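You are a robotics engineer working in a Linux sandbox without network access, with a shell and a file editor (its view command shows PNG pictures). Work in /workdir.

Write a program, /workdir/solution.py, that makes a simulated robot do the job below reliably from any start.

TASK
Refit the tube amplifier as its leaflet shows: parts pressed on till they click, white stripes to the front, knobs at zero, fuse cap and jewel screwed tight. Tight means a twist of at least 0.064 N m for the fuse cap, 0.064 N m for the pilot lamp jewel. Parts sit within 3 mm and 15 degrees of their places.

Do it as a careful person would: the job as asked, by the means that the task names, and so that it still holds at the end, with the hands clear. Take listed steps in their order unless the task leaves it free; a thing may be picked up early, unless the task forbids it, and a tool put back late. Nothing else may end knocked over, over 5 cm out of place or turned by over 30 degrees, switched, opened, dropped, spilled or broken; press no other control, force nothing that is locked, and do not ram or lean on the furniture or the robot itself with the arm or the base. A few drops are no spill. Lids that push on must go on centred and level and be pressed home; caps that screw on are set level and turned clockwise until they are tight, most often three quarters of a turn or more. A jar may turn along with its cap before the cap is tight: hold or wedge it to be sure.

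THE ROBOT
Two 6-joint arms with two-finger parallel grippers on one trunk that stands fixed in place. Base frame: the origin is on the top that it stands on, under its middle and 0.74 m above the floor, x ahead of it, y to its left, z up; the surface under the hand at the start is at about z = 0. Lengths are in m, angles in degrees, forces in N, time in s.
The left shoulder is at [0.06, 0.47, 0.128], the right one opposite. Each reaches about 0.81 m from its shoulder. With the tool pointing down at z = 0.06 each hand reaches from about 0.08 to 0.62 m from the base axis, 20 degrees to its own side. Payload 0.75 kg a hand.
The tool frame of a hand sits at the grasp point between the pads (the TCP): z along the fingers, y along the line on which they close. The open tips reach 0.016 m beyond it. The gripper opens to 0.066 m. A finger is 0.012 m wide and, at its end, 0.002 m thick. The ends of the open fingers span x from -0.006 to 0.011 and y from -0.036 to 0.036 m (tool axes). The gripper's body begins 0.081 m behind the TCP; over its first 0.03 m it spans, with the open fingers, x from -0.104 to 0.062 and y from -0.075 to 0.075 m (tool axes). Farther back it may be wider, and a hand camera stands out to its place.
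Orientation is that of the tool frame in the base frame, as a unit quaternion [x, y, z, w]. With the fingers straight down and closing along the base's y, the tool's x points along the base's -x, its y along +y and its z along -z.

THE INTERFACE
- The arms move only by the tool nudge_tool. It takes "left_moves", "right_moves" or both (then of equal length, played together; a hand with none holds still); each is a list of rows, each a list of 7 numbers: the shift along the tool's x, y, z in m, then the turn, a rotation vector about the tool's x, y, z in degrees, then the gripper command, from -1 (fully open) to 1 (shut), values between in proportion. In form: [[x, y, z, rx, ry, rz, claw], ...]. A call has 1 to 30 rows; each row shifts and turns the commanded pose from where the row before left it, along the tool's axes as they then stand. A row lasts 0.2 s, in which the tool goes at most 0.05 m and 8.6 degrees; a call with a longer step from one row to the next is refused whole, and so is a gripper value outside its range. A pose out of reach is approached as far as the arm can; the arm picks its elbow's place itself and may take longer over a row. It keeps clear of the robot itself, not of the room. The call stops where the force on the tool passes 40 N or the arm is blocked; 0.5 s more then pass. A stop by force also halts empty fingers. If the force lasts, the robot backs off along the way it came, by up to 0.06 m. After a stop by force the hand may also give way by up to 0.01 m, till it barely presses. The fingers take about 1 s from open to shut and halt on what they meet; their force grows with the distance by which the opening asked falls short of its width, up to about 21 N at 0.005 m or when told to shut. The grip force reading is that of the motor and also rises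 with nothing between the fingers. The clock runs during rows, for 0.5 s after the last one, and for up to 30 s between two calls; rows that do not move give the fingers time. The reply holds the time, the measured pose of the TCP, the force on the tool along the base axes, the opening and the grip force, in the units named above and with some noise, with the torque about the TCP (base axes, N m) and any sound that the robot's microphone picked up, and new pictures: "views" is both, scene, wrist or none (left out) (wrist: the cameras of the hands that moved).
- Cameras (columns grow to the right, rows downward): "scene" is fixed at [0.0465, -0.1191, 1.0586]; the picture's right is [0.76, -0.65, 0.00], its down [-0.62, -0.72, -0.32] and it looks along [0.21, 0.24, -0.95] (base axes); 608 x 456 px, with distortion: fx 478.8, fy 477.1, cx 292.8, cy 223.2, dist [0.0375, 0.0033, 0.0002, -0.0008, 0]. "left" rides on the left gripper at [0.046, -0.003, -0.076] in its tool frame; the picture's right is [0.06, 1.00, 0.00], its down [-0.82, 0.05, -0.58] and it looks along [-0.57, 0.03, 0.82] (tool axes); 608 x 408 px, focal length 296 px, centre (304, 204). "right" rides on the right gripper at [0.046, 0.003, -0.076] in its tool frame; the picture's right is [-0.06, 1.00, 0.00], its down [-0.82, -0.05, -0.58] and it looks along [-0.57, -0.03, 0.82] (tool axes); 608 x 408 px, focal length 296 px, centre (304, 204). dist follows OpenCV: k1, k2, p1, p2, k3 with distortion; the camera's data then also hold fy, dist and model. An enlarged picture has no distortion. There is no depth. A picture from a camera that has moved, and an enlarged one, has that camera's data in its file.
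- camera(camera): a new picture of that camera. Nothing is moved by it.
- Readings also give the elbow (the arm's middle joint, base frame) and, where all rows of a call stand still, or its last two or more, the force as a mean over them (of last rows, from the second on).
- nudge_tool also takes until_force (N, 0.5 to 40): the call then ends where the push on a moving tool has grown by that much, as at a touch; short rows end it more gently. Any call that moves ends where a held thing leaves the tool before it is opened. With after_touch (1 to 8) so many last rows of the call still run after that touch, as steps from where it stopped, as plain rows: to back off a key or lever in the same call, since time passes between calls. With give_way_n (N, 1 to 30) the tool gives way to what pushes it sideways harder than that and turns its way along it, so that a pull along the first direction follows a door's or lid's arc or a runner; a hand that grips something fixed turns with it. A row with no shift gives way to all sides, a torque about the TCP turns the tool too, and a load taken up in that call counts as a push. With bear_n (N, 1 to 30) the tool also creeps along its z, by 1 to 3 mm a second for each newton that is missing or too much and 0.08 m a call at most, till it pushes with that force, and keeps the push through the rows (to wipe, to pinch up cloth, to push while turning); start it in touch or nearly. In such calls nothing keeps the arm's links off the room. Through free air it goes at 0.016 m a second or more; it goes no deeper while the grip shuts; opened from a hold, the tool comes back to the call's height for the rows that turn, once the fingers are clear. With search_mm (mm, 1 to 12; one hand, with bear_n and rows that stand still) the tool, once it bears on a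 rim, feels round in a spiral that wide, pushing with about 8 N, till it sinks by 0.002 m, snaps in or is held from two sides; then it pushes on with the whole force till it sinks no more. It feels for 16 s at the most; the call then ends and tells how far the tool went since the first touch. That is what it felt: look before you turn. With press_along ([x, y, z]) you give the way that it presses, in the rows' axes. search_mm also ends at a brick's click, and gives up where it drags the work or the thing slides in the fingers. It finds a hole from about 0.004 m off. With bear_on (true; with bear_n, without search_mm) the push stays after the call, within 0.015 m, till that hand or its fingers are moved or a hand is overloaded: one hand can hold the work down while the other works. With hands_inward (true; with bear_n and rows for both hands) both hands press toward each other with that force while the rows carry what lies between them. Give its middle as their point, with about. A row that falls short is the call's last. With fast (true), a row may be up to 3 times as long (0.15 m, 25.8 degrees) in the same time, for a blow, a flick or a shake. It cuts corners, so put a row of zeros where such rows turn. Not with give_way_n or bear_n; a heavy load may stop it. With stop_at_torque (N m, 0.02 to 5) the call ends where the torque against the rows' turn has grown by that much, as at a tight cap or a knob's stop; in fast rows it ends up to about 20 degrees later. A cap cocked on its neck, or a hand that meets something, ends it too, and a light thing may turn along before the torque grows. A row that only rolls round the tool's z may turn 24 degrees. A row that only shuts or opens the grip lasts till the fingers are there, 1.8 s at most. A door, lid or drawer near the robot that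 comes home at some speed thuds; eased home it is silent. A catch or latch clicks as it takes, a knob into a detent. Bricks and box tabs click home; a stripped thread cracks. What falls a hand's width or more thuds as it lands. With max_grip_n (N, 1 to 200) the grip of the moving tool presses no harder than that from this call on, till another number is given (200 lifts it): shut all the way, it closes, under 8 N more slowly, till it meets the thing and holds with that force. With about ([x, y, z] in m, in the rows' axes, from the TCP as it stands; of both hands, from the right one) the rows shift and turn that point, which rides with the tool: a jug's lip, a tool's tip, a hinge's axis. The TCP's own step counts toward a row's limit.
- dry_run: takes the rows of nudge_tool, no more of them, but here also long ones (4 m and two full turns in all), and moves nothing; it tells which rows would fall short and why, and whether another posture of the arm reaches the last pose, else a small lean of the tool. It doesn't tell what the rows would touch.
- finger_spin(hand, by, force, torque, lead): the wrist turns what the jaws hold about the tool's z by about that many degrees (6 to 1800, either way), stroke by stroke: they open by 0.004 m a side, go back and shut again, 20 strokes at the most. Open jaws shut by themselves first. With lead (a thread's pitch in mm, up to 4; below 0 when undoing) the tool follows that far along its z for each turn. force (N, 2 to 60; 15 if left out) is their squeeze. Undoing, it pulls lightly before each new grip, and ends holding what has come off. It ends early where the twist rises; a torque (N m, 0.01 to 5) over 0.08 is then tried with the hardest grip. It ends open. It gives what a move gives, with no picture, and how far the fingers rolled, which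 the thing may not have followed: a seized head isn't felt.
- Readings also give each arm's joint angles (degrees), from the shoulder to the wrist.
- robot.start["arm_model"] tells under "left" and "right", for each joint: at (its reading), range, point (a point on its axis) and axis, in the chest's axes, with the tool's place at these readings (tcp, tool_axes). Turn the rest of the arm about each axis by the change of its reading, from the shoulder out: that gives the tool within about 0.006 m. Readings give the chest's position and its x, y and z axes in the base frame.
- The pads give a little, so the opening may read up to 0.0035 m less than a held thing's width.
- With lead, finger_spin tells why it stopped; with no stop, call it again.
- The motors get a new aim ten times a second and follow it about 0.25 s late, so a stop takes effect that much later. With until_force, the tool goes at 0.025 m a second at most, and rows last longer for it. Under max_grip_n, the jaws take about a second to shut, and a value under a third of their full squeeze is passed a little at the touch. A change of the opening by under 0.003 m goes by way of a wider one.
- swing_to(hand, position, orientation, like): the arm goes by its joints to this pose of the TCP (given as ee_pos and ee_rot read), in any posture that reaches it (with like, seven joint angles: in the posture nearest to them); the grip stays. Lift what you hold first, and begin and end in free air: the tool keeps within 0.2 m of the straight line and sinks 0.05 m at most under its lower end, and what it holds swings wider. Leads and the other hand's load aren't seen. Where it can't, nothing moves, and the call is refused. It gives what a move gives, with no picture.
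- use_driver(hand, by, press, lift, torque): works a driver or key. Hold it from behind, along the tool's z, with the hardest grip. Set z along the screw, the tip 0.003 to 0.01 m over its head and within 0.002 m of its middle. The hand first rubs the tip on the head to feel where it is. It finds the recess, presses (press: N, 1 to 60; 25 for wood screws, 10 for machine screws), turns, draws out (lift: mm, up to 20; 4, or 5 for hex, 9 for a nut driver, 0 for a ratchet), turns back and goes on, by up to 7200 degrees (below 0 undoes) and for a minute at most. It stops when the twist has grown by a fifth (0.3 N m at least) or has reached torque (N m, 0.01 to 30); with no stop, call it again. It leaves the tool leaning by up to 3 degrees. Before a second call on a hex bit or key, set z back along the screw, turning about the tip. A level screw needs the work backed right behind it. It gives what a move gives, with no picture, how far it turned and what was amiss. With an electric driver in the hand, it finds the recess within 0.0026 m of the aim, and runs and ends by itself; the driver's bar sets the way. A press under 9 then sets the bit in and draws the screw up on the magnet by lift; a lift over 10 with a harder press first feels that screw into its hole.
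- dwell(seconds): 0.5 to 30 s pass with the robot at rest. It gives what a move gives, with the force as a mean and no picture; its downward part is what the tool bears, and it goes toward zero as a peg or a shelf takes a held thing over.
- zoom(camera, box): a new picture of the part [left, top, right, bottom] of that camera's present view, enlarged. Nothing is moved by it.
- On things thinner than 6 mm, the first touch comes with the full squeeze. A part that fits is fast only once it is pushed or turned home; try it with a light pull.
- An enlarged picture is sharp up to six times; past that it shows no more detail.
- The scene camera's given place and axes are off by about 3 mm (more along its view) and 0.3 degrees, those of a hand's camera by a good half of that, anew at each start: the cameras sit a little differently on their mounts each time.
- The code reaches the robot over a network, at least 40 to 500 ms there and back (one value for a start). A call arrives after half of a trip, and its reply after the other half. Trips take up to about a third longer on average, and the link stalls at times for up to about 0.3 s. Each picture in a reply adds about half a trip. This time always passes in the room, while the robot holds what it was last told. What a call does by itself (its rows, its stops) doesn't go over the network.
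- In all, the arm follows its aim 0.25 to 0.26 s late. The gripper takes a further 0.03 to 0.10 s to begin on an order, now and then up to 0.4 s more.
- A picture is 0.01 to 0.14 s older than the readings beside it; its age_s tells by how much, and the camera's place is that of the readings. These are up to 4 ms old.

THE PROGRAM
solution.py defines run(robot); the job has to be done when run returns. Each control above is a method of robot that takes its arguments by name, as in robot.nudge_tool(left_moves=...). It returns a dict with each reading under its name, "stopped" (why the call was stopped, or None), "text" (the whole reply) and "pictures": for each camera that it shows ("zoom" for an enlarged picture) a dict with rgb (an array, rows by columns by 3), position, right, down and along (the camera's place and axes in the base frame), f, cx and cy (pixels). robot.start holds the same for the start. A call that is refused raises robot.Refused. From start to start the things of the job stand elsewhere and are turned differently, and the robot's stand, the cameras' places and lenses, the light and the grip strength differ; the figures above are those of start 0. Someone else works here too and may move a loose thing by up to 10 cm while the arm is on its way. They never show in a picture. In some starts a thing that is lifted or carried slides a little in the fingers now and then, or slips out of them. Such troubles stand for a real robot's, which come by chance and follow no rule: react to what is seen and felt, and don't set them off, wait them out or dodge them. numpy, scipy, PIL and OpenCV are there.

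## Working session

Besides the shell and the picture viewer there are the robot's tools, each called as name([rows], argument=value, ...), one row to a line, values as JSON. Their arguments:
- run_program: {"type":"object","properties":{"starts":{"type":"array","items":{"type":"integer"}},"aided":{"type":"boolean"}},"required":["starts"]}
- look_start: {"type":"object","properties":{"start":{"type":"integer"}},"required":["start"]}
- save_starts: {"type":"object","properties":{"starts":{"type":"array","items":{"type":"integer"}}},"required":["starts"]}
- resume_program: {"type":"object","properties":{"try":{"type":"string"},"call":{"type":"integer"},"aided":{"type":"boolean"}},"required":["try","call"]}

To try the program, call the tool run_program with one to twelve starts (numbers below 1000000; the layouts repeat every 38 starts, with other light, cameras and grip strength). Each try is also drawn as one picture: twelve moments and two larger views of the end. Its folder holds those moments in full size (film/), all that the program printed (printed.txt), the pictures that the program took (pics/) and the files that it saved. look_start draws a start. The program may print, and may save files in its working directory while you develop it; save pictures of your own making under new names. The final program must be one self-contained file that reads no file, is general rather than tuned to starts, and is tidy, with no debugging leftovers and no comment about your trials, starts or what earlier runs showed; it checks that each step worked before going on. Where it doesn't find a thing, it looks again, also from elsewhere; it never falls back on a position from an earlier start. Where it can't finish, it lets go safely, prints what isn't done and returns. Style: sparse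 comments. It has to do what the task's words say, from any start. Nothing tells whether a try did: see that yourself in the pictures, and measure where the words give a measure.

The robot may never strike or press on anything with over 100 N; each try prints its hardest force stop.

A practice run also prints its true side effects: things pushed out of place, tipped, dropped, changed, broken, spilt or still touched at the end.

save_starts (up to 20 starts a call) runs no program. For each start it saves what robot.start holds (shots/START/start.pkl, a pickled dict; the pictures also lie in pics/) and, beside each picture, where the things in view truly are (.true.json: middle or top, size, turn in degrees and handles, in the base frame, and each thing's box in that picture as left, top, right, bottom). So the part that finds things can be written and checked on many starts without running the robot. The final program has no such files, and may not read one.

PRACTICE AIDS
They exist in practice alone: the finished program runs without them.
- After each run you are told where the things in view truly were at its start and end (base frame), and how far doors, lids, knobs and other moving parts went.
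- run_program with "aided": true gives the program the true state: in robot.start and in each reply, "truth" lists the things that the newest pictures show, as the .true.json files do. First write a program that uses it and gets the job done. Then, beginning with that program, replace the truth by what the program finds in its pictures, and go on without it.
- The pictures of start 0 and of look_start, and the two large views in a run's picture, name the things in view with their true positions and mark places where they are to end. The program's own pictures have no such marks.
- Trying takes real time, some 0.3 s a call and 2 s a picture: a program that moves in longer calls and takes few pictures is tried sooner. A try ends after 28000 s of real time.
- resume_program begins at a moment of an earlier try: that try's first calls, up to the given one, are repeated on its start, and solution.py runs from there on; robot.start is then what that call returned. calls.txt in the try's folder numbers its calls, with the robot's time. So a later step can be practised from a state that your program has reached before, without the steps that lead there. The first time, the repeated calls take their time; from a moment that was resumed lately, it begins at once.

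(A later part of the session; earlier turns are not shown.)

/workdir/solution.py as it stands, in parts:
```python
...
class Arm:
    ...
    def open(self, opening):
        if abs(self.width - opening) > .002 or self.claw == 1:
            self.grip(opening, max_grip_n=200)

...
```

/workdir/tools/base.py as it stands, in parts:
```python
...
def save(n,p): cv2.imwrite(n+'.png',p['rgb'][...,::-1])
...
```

run_program(starts=[284,304,306,307,308,309,311,323,324,334,335,336], aided=false)

```text
start 284: the program ran to its end; ended at 1585 s after 920 calls; force stops 0; side effects: none; picture: runs/041_start284/film.png
truly, at the start (base frame, m): cartridge fuse middle [0.229, 0.24, 0.02], turned 112.0 degrees; power tube middle [0.338, 0.399, 0.057], turned -48.0 degrees; power tube middle [0.328, 0.281, 0.057], turned -103.0 degrees; rectifier tube middle [0.378, 0.301, 0.052], turned -18.0 degrees; filter capacitor middle [0.572, 0.398, 0.038], turned -54.0 degrees; filter capacitor middle [0.5, 0.342, 0.038], turned 84.0 degrees; preamp tube middle [0.308, 0.33, 0.042], turned -68.0 degrees; tube shield middle [0.491, -0.26, 0.032], turned 55.0 degrees; preamp tube middle [0.238, 0.358, 0.042], turned -28.0 degrees; tube shield middle [0.479, 0.068, 0.032], turned -152.0 degrees; preamp tube middle [0.278, 0.26, 0.042], turned 12.0 degrees; tube shield middle [0.538, -0.181, 0.032], turned -176.0 degrees; amplifier knob middle [0.205, -0.071, 0.01], turned -146.0 degrees; amplifier knob middle [0.275, -0.234, 0.01], turned 64.0 degrees; amplifier knob middle [0.327, -0.198, 0.01], turned 105.0 degrees; amplifier knob middle [0.214, -0.247, 0.01], turned -116.0 degrees
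truly, at the end (base frame, m): power tube middle [0.397, 0.067, 0.108], turned -90.0 degrees; power tube middle [0.397, 0.127, 0.108], turned -87.0 degrees; rectifier tube middle [0.397, 0.007, 0.103], turned -91.0 degrees; filter capacitor middle [0.329, -0.101, 0.095], turned -91.0 degrees; filter capacitor middle [0.329, -0.043, 0.095], turned -89.0 degrees; tube shield middle [0.331, 0.072, 0.089], turned 20.0 degrees; tube shield middle [0.331, 0.017, 0.089], turned -161.0 degrees; tube shield middle [0.331, 0.127, 0.089], turned -134.0 degrees; amplifier knob middle [0.275, 0.14, 0.068], turned -91.0 degrees; amplifier knob middle [0.275, 0.058, 0.068], turned -89.0 degrees; amplifier knob middle [0.275, -0.024, 0.068], turned -90.0 degrees; amplifier knob middle [0.275, 0.017, 0.068], turned -91.0 degrees; amplifier knob middle [0.275, 0.099, 0.068], turned -90.0 degrees; fuse cap middle [0.273, -0.11, 0.081], turned 8.0 degrees; pilot lamp jewel middle [0.273, -0.068, 0.074], turned -90.0 degrees; service case middle [0.321, -0.46, 0.017], turned -90.0 degrees

start 304: the program ran to its end; ended at 2079 s after 1086 calls; force stops 0; side effects: none; picture: runs/041_start304/film.png
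truly, at the start (base frame, m): power tube middle [0.433, 0.4, 0.057], turned -73.0 degrees; power tube middle [0.375, 0.297, 0.057], turned -128.0 degrees; rectifier tube middle [0.429, 0.294, 0.052], turned -43.0 degrees; filter capacitor middle [0.155, 0.165, 0.038], turned -108.0 degrees; filter capacitor middle [0.405, 0.491, 0.038], turned 41.0 degrees; preamp tube middle [0.377, 0.35, 0.042], turned -93.0 degrees; tube shield middle [0.211, -0.086, 0.032], turned 23.0 degrees; preamp tube middle [0.325, 0.405, 0.042], turned -53.0 degrees; tube shield middle [0.461, -0.187, 0.032], turned -125.0 degrees; preamp tube middle [0.321, 0.299, 0.042], turned -13.0 degrees; tube shield middle [0.502, -0.046, 0.032], turned 40.0 degrees; amplifier knob middle [0.259, -0.134, 0.01], turned -146.0 degrees; amplifier knob middle [0.14, -0.155, 0.01], turned -95.0 degrees; amplifier knob middle [0.315, -0.129, 0.01], turned -30.0 degrees; amplifier knob middle [0.331, -0.194, 0.01], turned -122.0 degrees; amplifier knob middle [0.431, -0.123, 0.01], turned 166.0 degrees
truly, at the end (base frame, m): power tube middle [0.397, 0.117, 0.108], turned -89.0 degrees; power tube middle [0.397, 0.177, 0.108], turned -90.0 degrees; rectifier tube middle [0.397, 0.057, 0.103], turned -90.0 degrees; filter capacitor middle [0.329, -0.051, 0.095], turned -92.0 degrees; filter capacitor middle [0.329, 0.007, 0.095], turned -90.0 degrees; tube shield middle [0.331, 0.067, 0.089], turned -13.0 degrees; tube shield middle [0.331, 0.122, 0.089], turned -84.0 degrees; tube shield middle [0.331, 0.177, 0.089], turned -111.0 degrees; amplifier knob middle [0.275, 0.19, 0.068], turned -90.0 degrees; amplifier knob middle [0.275, 0.149, 0.068], turned -89.0 degrees; amplifier knob middle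 [0.275, 0.108, 0.068], turned -90.0 degrees; amplifier knob middle [0.275, 0.026, 0.068], turned -90.0 degrees; amplifier knob middle [0.275, 0.067, 0.068], turned -90.0 degrees; fuse cap middle [0.273, -0.06, 0.081], turned 139.0 degrees; pilot lamp jewel middle [0.273, -0.018, 0.074], turned -71.0 degrees; service case middle [0.321, -0.41, 0.017], turned -90.0 degrees

start 306: the program ran to its end; ended at 1698 s after 1066 calls; force stops 0; side effects: none; picture: runs/041_start306/film.png
truly, at the start (base frame, m): cartridge fuse middle [0.328, 0.241, 0.02], turned 89.0 degrees; power tube middle [0.491, 0.345, 0.057], turned -71.0 degrees; power tube middle [0.436, 0.24, 0.057], turned -126.0 degrees; rectifier tube middle [0.49, 0.239, 0.052], turned -41.0 degrees; filter capacitor middle [0.11, 0.06, 0.038], turned -62.0 degrees; filter capacitor middle [0.311, 0.452, 0.038], turned 81.0 degrees; preamp tube middle [0.436, 0.293, 0.042], turned -91.0 degrees; tube shield middle [0.494, -0.213, 0.032], turned 161.0 degrees; preamp tube middle [0.383, 0.346, 0.042], turned -51.0 degrees; tube shield middle [0.5, 0.091, 0.032], turned 60.0 degrees; preamp tube middle [0.382, 0.24, 0.042], turned -11.0 degrees; tube shield middle [0.505, -0.265, 0.032], turned -72.0 degrees; amplifier knob middle [0.143, -0.144, 0.01], turned -133.0 degrees; amplifier knob middle [0.22, -0.223, 0.01], turned -50.0 degrees; amplifier knob middle [0.287, -0.21, 0.01], turned -1.0 degrees; amplifier knob middle [0.431, -0.167, 0.01], turned -87.0 degrees
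truly, at the end (base frame, m): power tube middle [0.397, 0.067, 0.108], turned -90.0 degrees; power tube middle [0.397, 0.127, 0.108], turned -88.0 degrees; rectifier tube middle [0.397, 0.007, 0.103], turned -91.0 degrees; filter capacitor middle [0.329, -0.101, 0.095], turned -89.0 degrees; filter capacitor middle [0.329, -0.043, 0.095], turned -89.0 degrees; tube shield middle [0.331, 0.072, 0.089], turned -111.0 degrees; tube shield middle [0.331, 0.017, 0.089], turned 55.0 degrees; tube shield middle [0.331, 0.127, 0.089], turned 83.0 degrees; amplifier knob middle [0.275, 0.14, 0.068], turned -90.0 degrees; amplifier knob middle [0.275, 0.058, 0.068], turned -90.0 degrees; amplifier knob middle [0.275, 0.099, 0.068], turned -90.0 degrees; amplifier knob middle [0.275, -0.024, 0.068], turned -90.0 degrees; amplifier knob middle [0.275, 0.017, 0.068], turned -90.0 degrees; fuse cap middle [0.273, -0.11, 0.081], turned 38.0 degrees; pilot lamp jewel middle [0.273, -0.068, 0.074], turned 57.0 degrees; service case middle [0.321, -0.46, 0.017], turned -90.0 degrees

start 307: the program ran to its end; ended at 1754 s after 1093 calls; force stops 0; side effects: none; picture: runs/041_start307/film.png
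truly, at the start (base frame, m): cartridge fuse middle [0.305, 0.223, 0.02], turned 97.0 degrees; power tube middle [0.452, 0.349, 0.057], turned -63.0 degrees; power tube middle [0.412, 0.237, 0.057], turned -118.0 degrees; rectifier tube middle [0.465, 0.243, 0.052], turned -33.0 degrees; filter capacitor middle [0.209, 0.305, 0.038], turned -22.0 degrees; filter capacitor middle [0.592, 0.379, 0.038], turned -141.0 degrees; preamp tube middle [0.405, 0.289, 0.042], turned -83.0 degrees; tube shield middle [0.187, -0.109, 0.032], turned -12.0 degrees; preamp tube middle [0.345, 0.335, 0.042], turned -43.0 degrees; preamp tube middle [0.358, 0.23, 0.042], turned -3.0 degrees; tube shield middle [0.496, -0.092, 0.032], turned 152.0 degrees; amplifier knob middle [0.27, -0.18, 0.01], turned -69.0 degrees; amplifier knob middle [0.222, -0.198, 0.01], turned -75.0 degrees; amplifier knob middle [0.418, -0.169, 0.01], turned -21.0 degrees; amplifier knob middle [0.328, -0.266, 0.01], turned 128.0 degrees; amplifier knob middle [0.355, -0.188, 0.01], turned 12.0 degrees
truly, at the end (base frame, m): power tube middle [0.397, 0.067, 0.108], turned -91.0 degrees; power tube middle [0.397, 0.127, 0.108], turned -90.0 degrees; rectifier tube middle [0.397, 0.007, 0.103], turned -90.0 degrees; filter capacitor middle [0.329, -0.043, 0.095], turned -89.0 degrees; filter capacitor middle [0.329, -0.101, 0.095], turned -90.0 degrees; tube shield middle [0.331, 0.017, 0.089], turned 18.0 degrees; tube shield middle [0.331, 0.072, 0.089], turned 61.0 degrees; tube shield middle [0.331, 0.127, 0.089], turned 69.0 degrees; amplifier knob middle [0.275, 0.099, 0.068], turned -90.0 degrees; amplifier knob middle [0.275, 0.14, 0.068], turned -90.0 degrees; amplifier knob middle [0.275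, 0.017, 0.068], turned -90.0 degrees; amplifier knob middle [0.275, 0.058, 0.068], turned -90.0 degrees; amplifier knob middle [0.275, -0.024, 0.068], turned -91.0 degrees; fuse cap middle [0.273, -0.11, 0.081], turned 82.0 degrees; pilot lamp jewel middle [0.273, -0.068, 0.074], turned -49.0 degrees; service case middle [0.321, -0.46, 0.017], turned -90.0 degrees

start 308: the program ran to its end; ended at 1694 s after 1041 calls; force stops 0; side effects: none; picture: runs/041_start308/film.png
truly, at the start (base frame, m): cartridge fuse middle [0.292, 0.209, 0.02], turned 94.0 degrees; power tube middle [0.446, 0.327, 0.057], turned -66.0 degrees; power tube middle [0.4, 0.218, 0.057], turned -121.0 degrees; rectifier tube middle [0.454, 0.222, 0.052], turned -36.0 degrees; filter capacitor middle [0.232, 0.427, 0.038], turned -155.0 degrees; filter capacitor middle [0.33, 0.402, 0.038], turned 143.0 degrees; preamp tube middle [0.396, 0.27, 0.042], turned -86.0 degrees; tube shield middle [0.442, -0.268, 0.032], turned 51.0 degrees; preamp tube middle [0.338, 0.319, 0.042], turned -46.0 degrees; tube shield middle [0.498, 0.021, 0.032], turned -124.0 degrees; preamp tube middle [0.346, 0.214, 0.042], turned -6.0 degrees; tube shield middle [0.494, -0.13, 0.032], turned -49.0 degrees; amplifier knob middle [0.158, -0.06, 0.01], turned -115.0 degrees; amplifier knob middle [0.268, -0.181, 0.01], turned -52.0 degrees; amplifier knob middle [0.337, -0.2, 0.01], turned 32.0 degrees; amplifier knob middle [0.204, -0.245, 0.01], turned -88.0 degrees
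truly, at the end (base frame, m): power tube middle [0.397, 0.067, 0.108], turned -90.0 degrees; power tube middle [0.397, 0.127, 0.108], turned -88.0 degrees; rectifier tube middle [0.397, 0.007, 0.103], turned -94.0 degrees; filter capacitor middle [0.329, -0.043, 0.095], turned -88.0 degrees; filter capacitor middle [0.329, -0.101, 0.095], turned -89.0 degrees; tube shield middle [0.331, 0.072, 0.089], turned 69.0 degrees; tube shield middle [0.331, 0.127, 0.089], turned -136.0 degrees; tube shield middle [0.331, 0.017, 0.089], turned -129.0 degrees; amplifier knob middle [0.275, 0.14, 0.068], turned -90.0 degrees; amplifier knob middle [0.275, 0.058, 0.068], turned -81.0 degrees; amplifier knob middle [0.275, 0.017, 0.068], turned -90.0 degrees; amplifier knob middle [0.275, -0.024, 0.068], turned -90.0 degrees; amplifier knob middle [0.275, 0.099, 0.068], turned -90.0 degrees; fuse cap middle [0.273, -0.11, 0.081], turned 56.0 degrees; pilot lamp jewel middle [0.273, -0.068, 0.074], turned 172.0 degrees; service case middle [0.321, -0.46, 0.017], turned -90.0 degrees

start 309: the program ran to its end; ended at 2811 s after 1388 calls; force stops 0; side effects: none; picture: runs/041_start309/film.png
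truly, at the start (base frame, m): cartridge fuse middle [0.301, 0.265, 0.02], turned 95.0 degrees; power tube middle [0.453, 0.385, 0.057], turned -65.0 degrees; power tube middle [0.409, 0.274, 0.057], turned -120.0 degrees; rectifier tube middle [0.462, 0.279, 0.052], turned -35.0 degrees; filter capacitor middle [0.141, 0.146, 0.038], turned -144.0 degrees; filter capacitor middle [0.297, 0.46, 0.038], turned 13.0 degrees; preamp tube middle [0.404, 0.327, 0.042], turned -85.0 degrees; tube shield middle [0.532, -0.161, 0.032], turned 164.0 degrees; preamp tube middle [0.345, 0.375, 0.042], turned -45.0 degrees; tube shield middle [0.489, -0.072, 0.032], turned 32.0 degrees; preamp tube middle [0.355, 0.27, 0.042], turned -5.0 degrees; tube shield middle [0.495, 0.139, 0.032], turned -33.0 degrees; amplifier knob middle [0.188, -0.067, 0.01], turned -55.0 degrees; amplifier knob middle [0.248, -0.194, 0.01], turned -48.0 degrees; amplifier knob middle [0.26, -0.126, 0.01], turned -55.0 degrees; amplifier knob middle [0.446, -0.217, 0.01], turned -141.0 degrees
truly, at the end (base frame, m): power tube middle [0.397, 0.117, 0.108], turned -90.0 degrees; power tube middle [0.397, 0.177, 0.108], turned -89.0 degrees; rectifier tube middle [0.397, 0.057, 0.103], turned -95.0 degrees; filter capacitor middle [0.329, -0.051, 0.095], turned -90.0 degrees; filter capacitor middle [0.329, 0.007, 0.095], turned -88.0 degrees; tube shield middle [0.331, 0.122, 0.089], turned -106.0 degrees; tube shield middle [0.331, 0.177, 0.089], turned -38.0 degrees; tube shield middle [0.331, 0.067, 0.089], turned 21.0 degrees; amplifier knob middle [0.275, 0.19, 0.068], turned -89.0 degrees; amplifier knob middle [0.275, 0.026, 0.068], turned -89.0 degrees; amplifier knob middle [0.275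, 0.108, 0.068], turned -90.0 degrees; amplifier knob middle [0.275, 0.067, 0.068], turned -90.0 degrees; amplifier knob middle [0.275, 0.149, 0.068], turned -90.0 degrees; fuse cap middle [0.273, -0.06, 0.081], turned 59.0 degrees; pilot lamp jewel middle [0.273, -0.018, 0.074], turned 2.0 degrees; tube block middle [0.375, 0.325, 0.01], turned -85.0 degrees

start 311: the program ran to its end; ended at 2092 s after 1132 calls; force stops 0; side effects: none; picture: runs/041_start311/film.png
truly, at the start (base frame, m): power tube middle [0.47, 0.318, 0.057], turned -74.0 degrees; power tube middle [0.409, 0.216, 0.057], turned -129.0 degrees; rectifier tube middle [0.463, 0.212, 0.052], turned -44.0 degrees; filter capacitor middle [0.266, 0.439, 0.038], turned 173.0 degrees; filter capacitor middle [0.188, 0.27, 0.038], turned -100.0 degrees; preamp tube middle [0.412, 0.269, 0.042], turned -94.0 degrees; tube shield middle [0.165, 0.032, 0.032], turned -70.0 degrees; preamp tube middle [0.362, 0.326, 0.042], turned -54.0 degrees; tube shield middle [0.489, 0.107, 0.032], turned -124.0 degrees; preamp tube middle [0.355, 0.22, 0.042], turned -14.0 degrees; tube shield middle [0.487, -0.007, 0.032], turned -72.0 degrees; amplifier knob middle [0.24, -0.199, 0.01], turned -162.0 degrees; amplifier knob middle [0.207, -0.126, 0.01], turned -61.0 degrees; amplifier knob middle [0.306, -0.178, 0.01], turned -123.0 degrees; amplifier knob middle [0.261, -0.262, 0.01], turned -91.0 degrees; amplifier knob middle [0.382, -0.202, 0.01], turned -176.0 degrees
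truly, at the end (base frame, m): power tube middle [0.397, 0.067, 0.108], turned -89.0 degrees; power tube middle [0.397, 0.127, 0.108], turned -88.0 degrees; rectifier tube middle [0.397, 0.007, 0.103], turned -91.0 degrees; filter capacitor middle [0.329, -0.043, 0.095], turned -90.0 degrees; filter capacitor middle [0.329, -0.101, 0.095], turned -90.0 degrees; preamp tube middle [0.331, 0.072, 0.086], turned -151.0 degrees; tube shield middle [0.331, 0.017, 0.089], turned -47.0 degrees; preamp tube middle [0.331, 0.017, 0.086], turned -80.0 degrees; tube shield middle [0.331, 0.072, 0.089], turned 15.0 degrees; preamp tube middle [0.331, 0.127, 0.086], turned -81.0 degrees; tube shield middle [0.331, 0.127, 0.089], turned 161.0 degrees; amplifier knob middle [0.275, 0.14, 0.068], turned -90.0 degrees; amplifier knob middle [0.275, 0.058, 0.068], turned -90.0 degrees; amplifier knob middle [0.275, 0.099, 0.068], turned -90.0 degrees; amplifier knob middle [0.275, -0.024, 0.068], turned -90.0 degrees; amplifier knob middle [0.275, 0.017, 0.068], turned -91.0 degrees

start 323: the program ran to its end; ended at 1901 s after 1131 calls; force stops 0; side effects: none; picture: runs/041_start323/film.png
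truly, at the start (base frame, m): power tube middle [0.364, 0.332, 0.057], turned -72.0 degrees; power tube middle [0.307, 0.227, 0.057], turned -127.0 degrees; rectifier tube middle [0.361, 0.226, 0.052], turned -42.0 degrees; filter capacitor middle [0.508, 0.044, 0.038], turned -173.0 degrees; filter capacitor middle [0.456, 0.413, 0.038], turned -96.0 degrees; preamp tube middle [0.309, 0.28, 0.042], turned -92.0 degrees; tube shield middle [0.496, -0.11, 0.032], turned 134.0 degrees; preamp tube middle [0.256, 0.334, 0.042], turned -52.0 degrees; tube shield middle [0.499, -0.19, 0.032], turned 93.0 degrees; preamp tube middle [0.253, 0.228, 0.042], turned -12.0 degrees; tube shield middle [0.505, -0.25, 0.032], turned -70.0 degrees; amplifier knob middle [0.204, -0.191, 0.01], turned -122.0 degrees; amplifier knob middle [0.137, -0.125, 0.01], turned -69.0 degrees; amplifier knob middle [0.321, -0.169, 0.01], turned -59.0 degrees; amplifier knob middle [0.279, -0.234, 0.01], turned -99.0 degrees; amplifier knob middle [0.343, -0.233, 0.01], turned -92.0 degrees
truly, at the end (base frame, m): power tube middle [0.397, 0.067, 0.108], turned -90.0 degrees; power tube middle [0.397, 0.127, 0.108], turned -89.0 degrees; rectifier tube middle [0.397, 0.007, 0.103], turned -92.0 degrees; filter capacitor middle [0.329, -0.043, 0.095], turned -90.0 degrees; filter capacitor middle [0.329, -0.101, 0.095], turned -89.0 degrees; tube shield middle [0.331, 0.127, 0.089], turned 43.0 degrees; tube shield middle [0.331, 0.017, 0.089], turned 83.0 degrees; tube shield middle [0.331, 0.072, 0.089], turned 22.0 degrees; amplifier knob middle [0.275, 0.099, 0.068], turned -90.0 degrees; amplifier knob middle [0.275, 0.14, 0.068], turned -89.0 degrees; amplifier knob middle [0.275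, -0.024, 0.068], turned -90.0 degrees; amplifier knob middle [0.275, 0.017, 0.068], turned -90.0 degrees; amplifier knob middle [0.275, 0.058, 0.068], turned -90.0 degrees; fuse cap middle [0.273, -0.11, 0.081], turned 26.0 degrees; pilot lamp jewel middle [0.273, -0.068, 0.074], turned -93.0 degrees; service case middle [0.321, -0.46, 0.017], turned -90.0 degrees

start 324: the program ran to its end; ended at 1890 s after 1124 calls; force stops 1, the hardest at 40 N; side effects: none; picture: runs/041_start324/film.png
truly, at the start (base frame, m): power tube middle [0.459, 0.351, 0.057], turned -64.0 degrees; power tube middle [0.416, 0.24, 0.057], turned -119.0 degrees; rectifier tube middle [0.469, 0.245, 0.052], turned -34.0 degrees; filter capacitor middle [0.274, 0.434, 0.038], turned 43.0 degrees; filter capacitor middle [0.14, 0.293, 0.038], turned -162.0 degrees; preamp tube middle [0.411, 0.293, 0.042], turned -84.0 degrees; tube shield middle [0.164, -0.138, 0.032], turned -24.0 degrees; preamp tube middle [0.352, 0.34, 0.042], turned -44.0 degrees; preamp tube middle [0.362, 0.235, 0.042], turned -4.0 degrees; tube shield middle [0.094, -0.184, 0.032], turned -132.0 degrees; amplifier knob middle [0.268, -0.195, 0.01], turned -113.0 degrees; amplifier knob middle [0.187, -0.227, 0.01], turned -104.0 degrees; amplifier knob middle [0.334, -0.169, 0.01], turned 171.0 degrees; amplifier knob middle [0.237, -0.265, 0.01], turned -104.0 degrees; amplifier knob middle [0.477, -0.171, 0.01], turned -94.0 degrees; pilot bulb middle [0.504, 0.011, 0.014], turned -152.0 degrees
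truly, at the end (base frame, m): power tube middle [0.397, 0.067, 0.108], turned -90.0 degrees; power tube middle [0.397, 0.127, 0.108], turned -89.0 degrees; rectifier tube middle [0.397, 0.007, 0.103], turned -91.0 degrees; filter capacitor middle [0.329, -0.101, 0.095], turned -91.0 degrees; filter capacitor middle [0.329, -0.043, 0.095], turned -89.0 degrees; tube shield middle [0.331, 0.017, 0.089], turned 12.0 degrees; tube shield middle [0.331, 0.072, 0.089], turned 162.0 degrees; tube shield middle [0.331, 0.127, 0.089], turned -119.0 degrees; amplifier knob middle [0.275, 0.099, 0.068], turned -90.0 degrees; amplifier knob middle [0.275, 0.14, 0.068], turned -90.0 degrees; amplifier knob middle [0.275, -0.024, 0.068], turned -90.0 degrees; amplifier knob middle [0.275, 0.017, 0.068], turned -91.0 degrees; amplifier knob middle [0.275, 0.058, 0.068], turned -89.0 degrees; fuse cap middle [0.273, -0.11, 0.081], turned -120.0 degrees; pilot lamp jewel middle [0.273, -0.068, 0.074], turned 52.0 degrees; service case middle [0.321, -0.46, 0.017], turned -90.0 degrees

start 334: the program ran to its end; ended at 2249 s after 1098 calls; force stops 0; side effects: none; picture: runs/041_start334/film.png
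truly, at the start (base frame, m): cartridge fuse middle [0.312, 0.201, 0.02], turned 93.0 degrees; power tube middle [0.467, 0.316, 0.057], turned -67.0 degrees; power tube middle [0.419, 0.207, 0.057], turned -122.0 degrees; rectifier tube middle [0.473, 0.211, 0.052], turned -37.0 degrees; filter capacitor middle [0.498, 0.015, 0.038], turned 107.0 degrees; preamp tube middle [0.416, 0.26, 0.042], turned -87.0 degrees; tube shield middle [0.109, -0.286, 0.032], turned -127.0 degrees; preamp tube middle [0.359, 0.31, 0.042], turned -47.0 degrees; tube shield middle [0.195, -0.174, 0.032], turned 134.0 degrees; preamp tube middle [0.365, 0.204, 0.042], turned -7.0 degrees; tube shield middle [0.5, -0.052, 0.032], turned 115.0 degrees; amplifier knob middle [0.256, -0.252, 0.01], turned -94.0 degrees; amplifier knob middle [0.21, -0.291, 0.01], turned -47.0 degrees; amplifier knob middle [0.31, -0.216, 0.01], turned 88.0 degrees; amplifier knob middle [0.34, -0.289, 0.01], turned 39.0 degrees; amplifier knob middle [0.479, -0.254, 0.01], turned 140.0 degrees
truly, at the end (base frame, m): cartridge fuse middle [0.272, -0.16, 0.073], turned -163.0 degrees; power tube middle [0.397, 0.017, 0.108], turned -90.0 degrees; power tube middle [0.397, 0.077, 0.108], turned -89.0 degrees; rectifier tube middle [0.397, -0.043, 0.103], turned -91.0 degrees; filter capacitor middle [0.329, -0.151, 0.095], turned -90.0 degrees; filter capacitor middle [0.329, -0.093, 0.095], turned -90.0 degrees; preamp tube middle [0.331, 0.022, 0.086], turned -140.0 degrees; tube shield middle [0.331, -0.033, 0.089], turned -16.0 degrees; tube shield middle [0.331, 0.022, 0.089], turned 125.0 degrees; preamp tube middle [0.331, 0.077, 0.086], turned -52.0 degrees; tube shield middle [0.331, 0.077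, 0.089], turned 2.0 degrees; amplifier knob middle [0.275, 0.09, 0.068], turned -90.0 degrees; amplifier knob middle [0.275, 0.008, 0.068], turned -90.0 degrees; amplifier knob middle [0.275, -0.074, 0.068], turned -90.0 degrees; amplifier knob middle [0.275, -0.033, 0.068], turned -89.0 degrees; amplifier knob middle [0.275, 0.049, 0.068], turned -90.0 degrees

start 335: the program ran to its end; ended at 1750 s after 1020 calls; force stops 0; side effects: none; picture: runs/041_start335/film.png
truly, at the start (base frame, m): power tube middle [0.405, 0.402, 0.057], turned -52.0 degrees; power tube middle [0.386, 0.284, 0.057], turned -107.0 degrees; rectifier tube middle [0.437, 0.3, 0.052], turned -22.0 degrees; filter capacitor middle [0.492, 0.006, 0.038], turned -69.0 degrees; filter capacitor middle [0.561, 0.338, 0.038], turned 151.0 degrees; preamp tube middle [0.37, 0.335, 0.042], turned -72.0 degrees; tube shield middle [0.101, -0.11, 0.032], turned 145.0 degrees; preamp tube middle [0.302, 0.369, 0.042], turned -32.0 degrees; tube shield middle [0.479, -0.057, 0.032], turned 153.0 degrees; preamp tube middle [0.334, 0.268, 0.042], turned 8.0 degrees; tube shield middle [0.434, -0.251, 0.032], turned -42.0 degrees; amplifier knob middle [0.152, -0.112, 0.01], turned -158.0 degrees; amplifier knob middle [0.159, -0.157, 0.01], turned -47.0 degrees; amplifier knob middle [0.321, -0.182, 0.01], turned -48.0 degrees; amplifier knob middle [0.227, -0.195, 0.01], turned -103.0 degrees; amplifier knob middle [0.37, -0.211, 0.01], turned -83.0 degrees
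truly, at the end (base frame, m): power tube middle [0.397, 0.067, 0.108], turned -90.0 degrees; power tube middle [0.397, 0.127, 0.108], turned -89.0 degrees; rectifier tube middle [0.397, 0.007, 0.103], turned -90.0 degrees; filter capacitor middle [0.329, -0.043, 0.095], turned -89.0 degrees; filter capacitor middle [0.329, -0.101, 0.095], turned -91.0 degrees; tube shield middle [0.331, 0.017, 0.089], turned -124.0 degrees; tube shield middle [0.331, 0.127, 0.089], turned 73.0 degrees; tube shield middle [0.331, 0.072, 0.089], turned 40.0 degrees; amplifier knob middle [0.275, 0.14, 0.068], turned -90.0 degrees; amplifier knob middle [0.275, 0.058, 0.068], turned -90.0 degrees; amplifier knob middle [0.275, -0.024, 0.068], turned -90.0 degrees; amplifier knob middle [0.275, 0.099, 0.068], turned -90.0 degrees; amplifier knob middle [0.275, 0.017, 0.068], turned -90.0 degrees; fuse cap middle [0.273, -0.11, 0.081], turned -123.0 degrees; pilot lamp jewel middle [0.273, -0.068, 0.074], turned 158.0 degrees; service case middle [0.321, -0.46, 0.017], turned -90.0 degrees

start 336: the program ran to its end; ended at 1592 s after 923 calls; force stops 0; side effects: none; picture: runs/041_start336/film.png
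truly, at the start (base frame, m): power tube middle [0.448, 0.328, 0.057], turned -73.0 degrees; power tube middle [0.389, 0.224, 0.057], turned -128.0 degrees; rectifier tube middle [0.443, 0.222, 0.052], turned -43.0 degrees; filter capacitor middle [0.15, 0.193, 0.038], turned -59.0 degrees; filter capacitor middle [0.498, 0.037, 0.038], turned -162.0 degrees; preamp tube middle [0.392, 0.277, 0.042], turned -93.0 degrees; preamp tube middle [0.34, 0.333, 0.042], turned -53.0 degrees; tube shield middle [0.474, -0.135, 0.032], turned -137.0 degrees; preamp tube middle [0.335, 0.227, 0.042], turned -13.0 degrees; tube shield middle [0.485, -0.043, 0.032], turned -162.0 degrees; amplifier knob middle [0.25, -0.17, 0.01], turned -102.0 degrees; amplifier knob middle [0.284, -0.254, 0.01], turned -54.0 degrees; amplifier knob middle [0.34, -0.177, 0.01], turned -51.0 degrees; amplifier knob middle [0.332, -0.252, 0.01], turned -157.0 degrees; amplifier knob middle [0.39, -0.185, 0.01], turned -111.0 degrees; pilot bulb middle [0.57, 0.325, 0.014], turned 44.0 degrees
truly, at the end (base frame, m): power tube middle [0.397, 0.067, 0.108], turned -90.0 degrees; power tube middle [0.397, 0.127, 0.108], turned -90.0 degrees; rectifier tube middle [0.397, 0.007, 0.103], turned -91.0 degrees; filter capacitor middle [0.329, -0.101, 0.095], turned -91.0 degrees; filter capacitor middle [0.329, -0.043, 0.095], turned -89.0 degrees; tube shield middle [0.331, 0.072, 0.089], turned -77.0 degrees; tube shield middle [0.331, 0.017, 0.089], turned 118.0 degrees; tube shield middle [0.331, 0.127, 0.089], turned 88.0 degrees; amplifier knob middle [0.275, 0.14, 0.068], turned -89.0 degrees; amplifier knob middle [0.275, -0.024, 0.068], turned -90.0 degrees; amplifier knob middle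 [0.275, 0.099, 0.068], turned -90.0 degrees; amplifier knob middle [0.275, 0.017, 0.068], turned -90.0 degrees; amplifier knob middle [0.275, 0.058, 0.068], turned -90.0 degrees; fuse cap middle [0.273, -0.11, 0.081], turned 145.0 degrees; pilot lamp jewel middle [0.273, -0.068, 0.074], turned -23.0 degrees; service case middle [0.321, -0.46, 0.017], turned -90.0 degrees
```

```bash
cd /workdir; cmp solution.py final_039.py && echo same; for d in runs/041_start*; do echo "$d: $(cat $d/printed.txt | tr '\n' '|') surveys≈$(ls $d/pics | grep -cE '(left|right).png')"; done; python - <<'E'
import glob
from PIL import Image, ImageDraw
ds=sorted(glob.glob('/workdir/runs/041_start*'))
print(Image.open(ds[0]+'/film.png').size, Image.open(sorted(glob.glob(ds[0]+'/film/*'))[-1]).size)
E
```

```text
same
runs/041_start284:  surveys≈82
runs/041_start304:  surveys≈130
runs/041_start306:  surveys≈83
runs/041_start307:  surveys≈82
runs/041_start308:  surveys≈82
runs/041_start309:  surveys≈156
runs/041_start311:  surveys≈82
runs/041_start323:  surveys≈106
runs/041_start324:  surveys≈82
runs/041_start334:  surveys≈106
runs/041_start335:  surveys≈106
runs/041_start336:  surveys≈82
(1280, 1000) (640, 400)
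```

View /workdir/runs/041_start311/film.png

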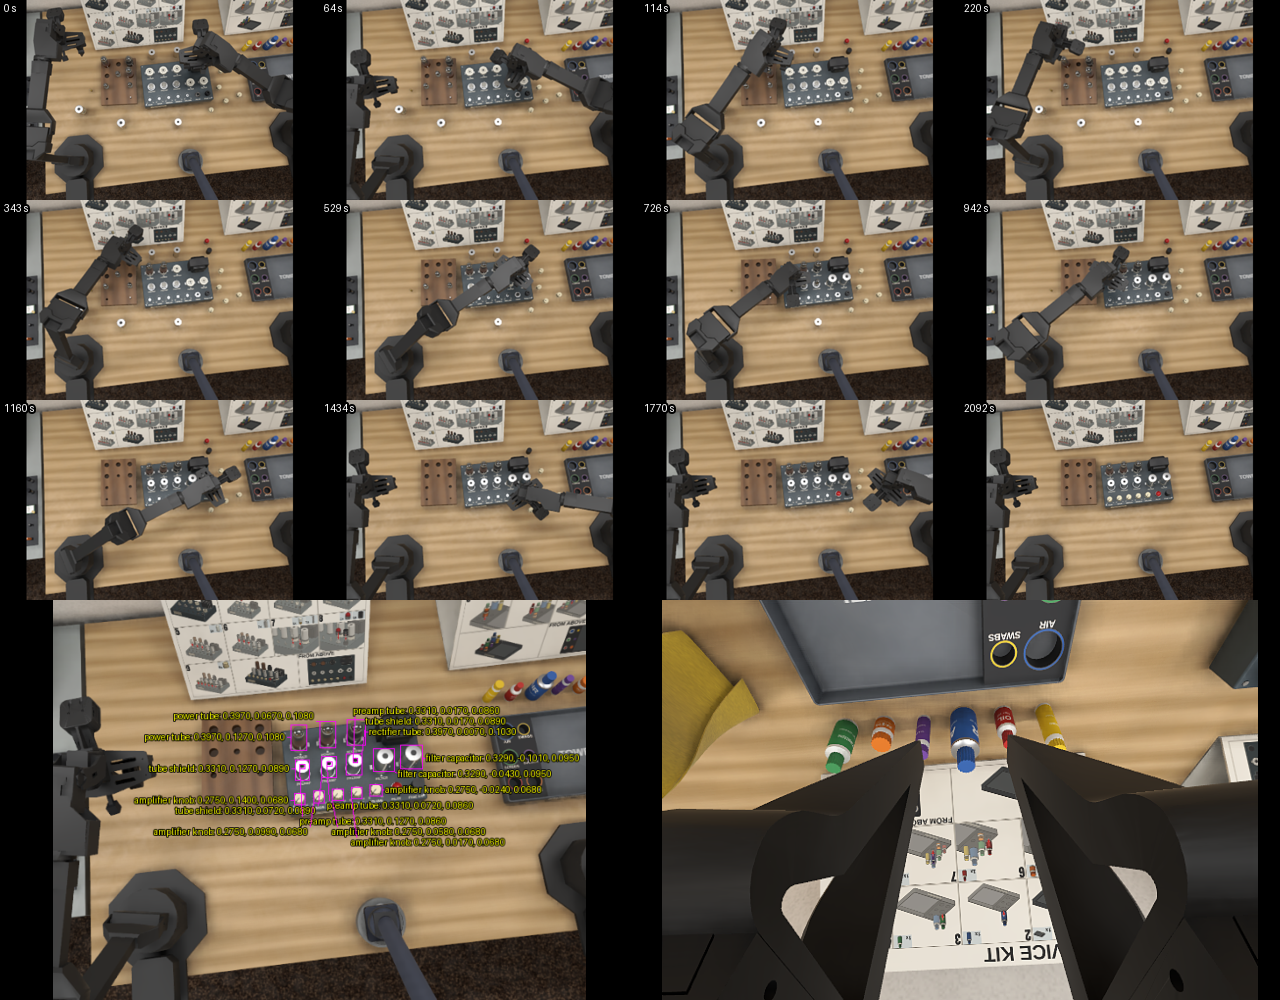

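View /workdir/runs/041_start334/film.png

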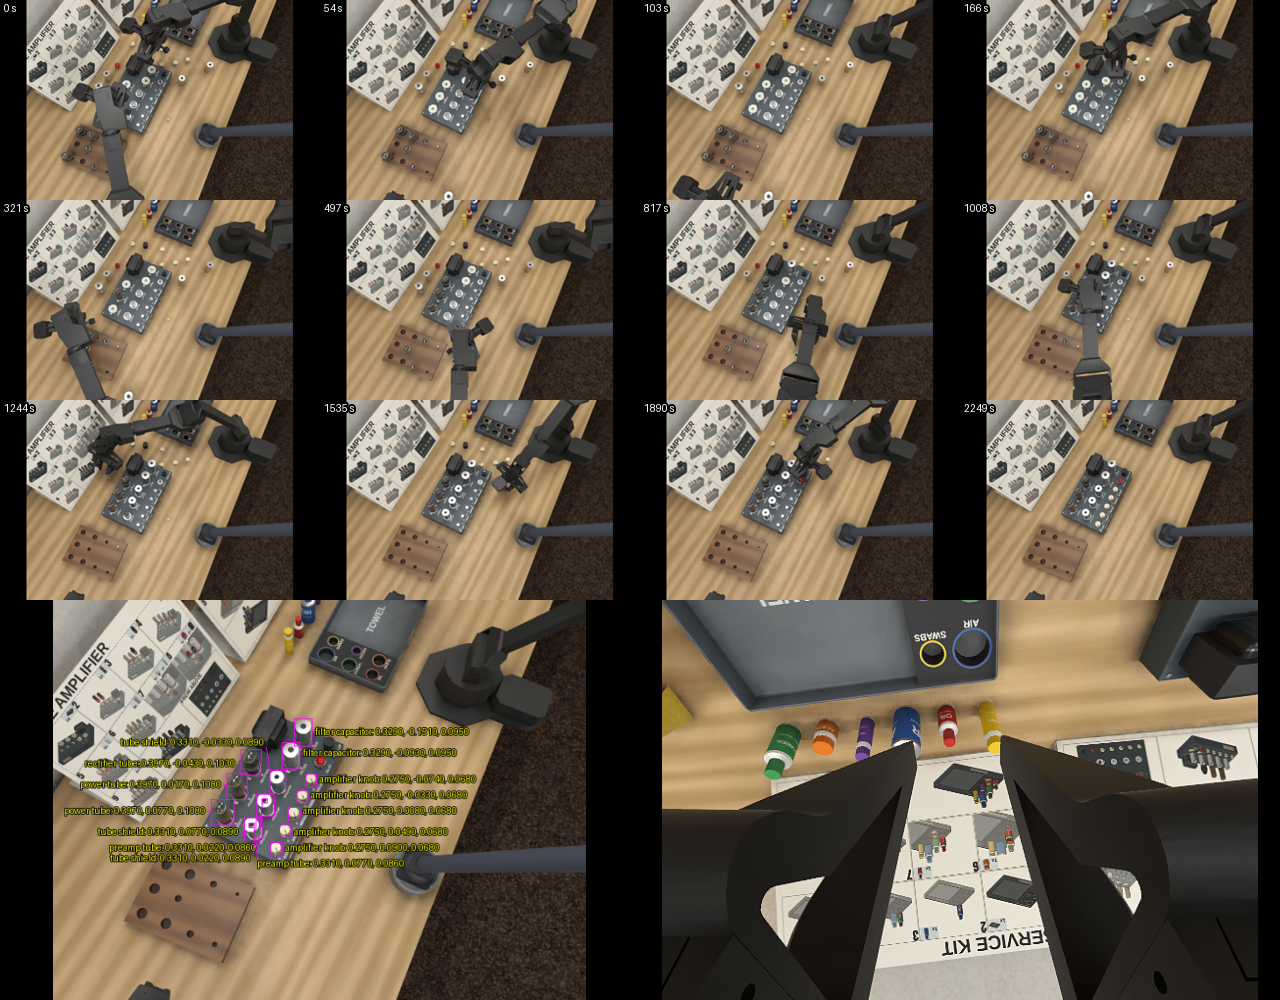

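```bash
cd /workdir && python - <<'E'
import os,glob
from PIL import Image, ImageDraw
N=lambda f:int(f.split('_')[0])
im=Image.new('RGB',(1600,800))
for i,(s,box) in enumerate([(311,(330,110,450,230)),(334,(250,100,370,220))]):
    f=sorted(glob.glob(f'runs/041_start{s}/film/*'))[-1]
    im.paste(Image.open(f).convert('RGB').crop(box).resize((800,800),Image.BICUBIC),(800*i,0))
im.save('/tmp/ends.png')
def sheet(s,name,cols=14,w=136,h=94):
    d=f'runs/041_start{s}'
    sel=sorted([f for f in os.listdir(d+'/pics') if f.endswith('zoom.png')],key=N)
    rows=(len(sel)+cols-1)//cols
    im=Image.new('RGB',(cols*w,rows*h));dr=ImageDraw.Draw(im)
    for i,f in enumerate(sel):
        a=Image.open(d+'/pics/'+f).convert('RGB'); a.thumbnail((w,h))
        im.paste(a,((i%cols)*w,(i//cols)*h)); dr.text(((i%cols)*w+2,(i//cols)*h+2),f'{N(f)}',fill=(255,255,0))
    im.save(name)
for s in (304,309,323,334,335,311,324): sheet(s,f'/tmp/z{s}.png')
E
```

```text
(no output)
```

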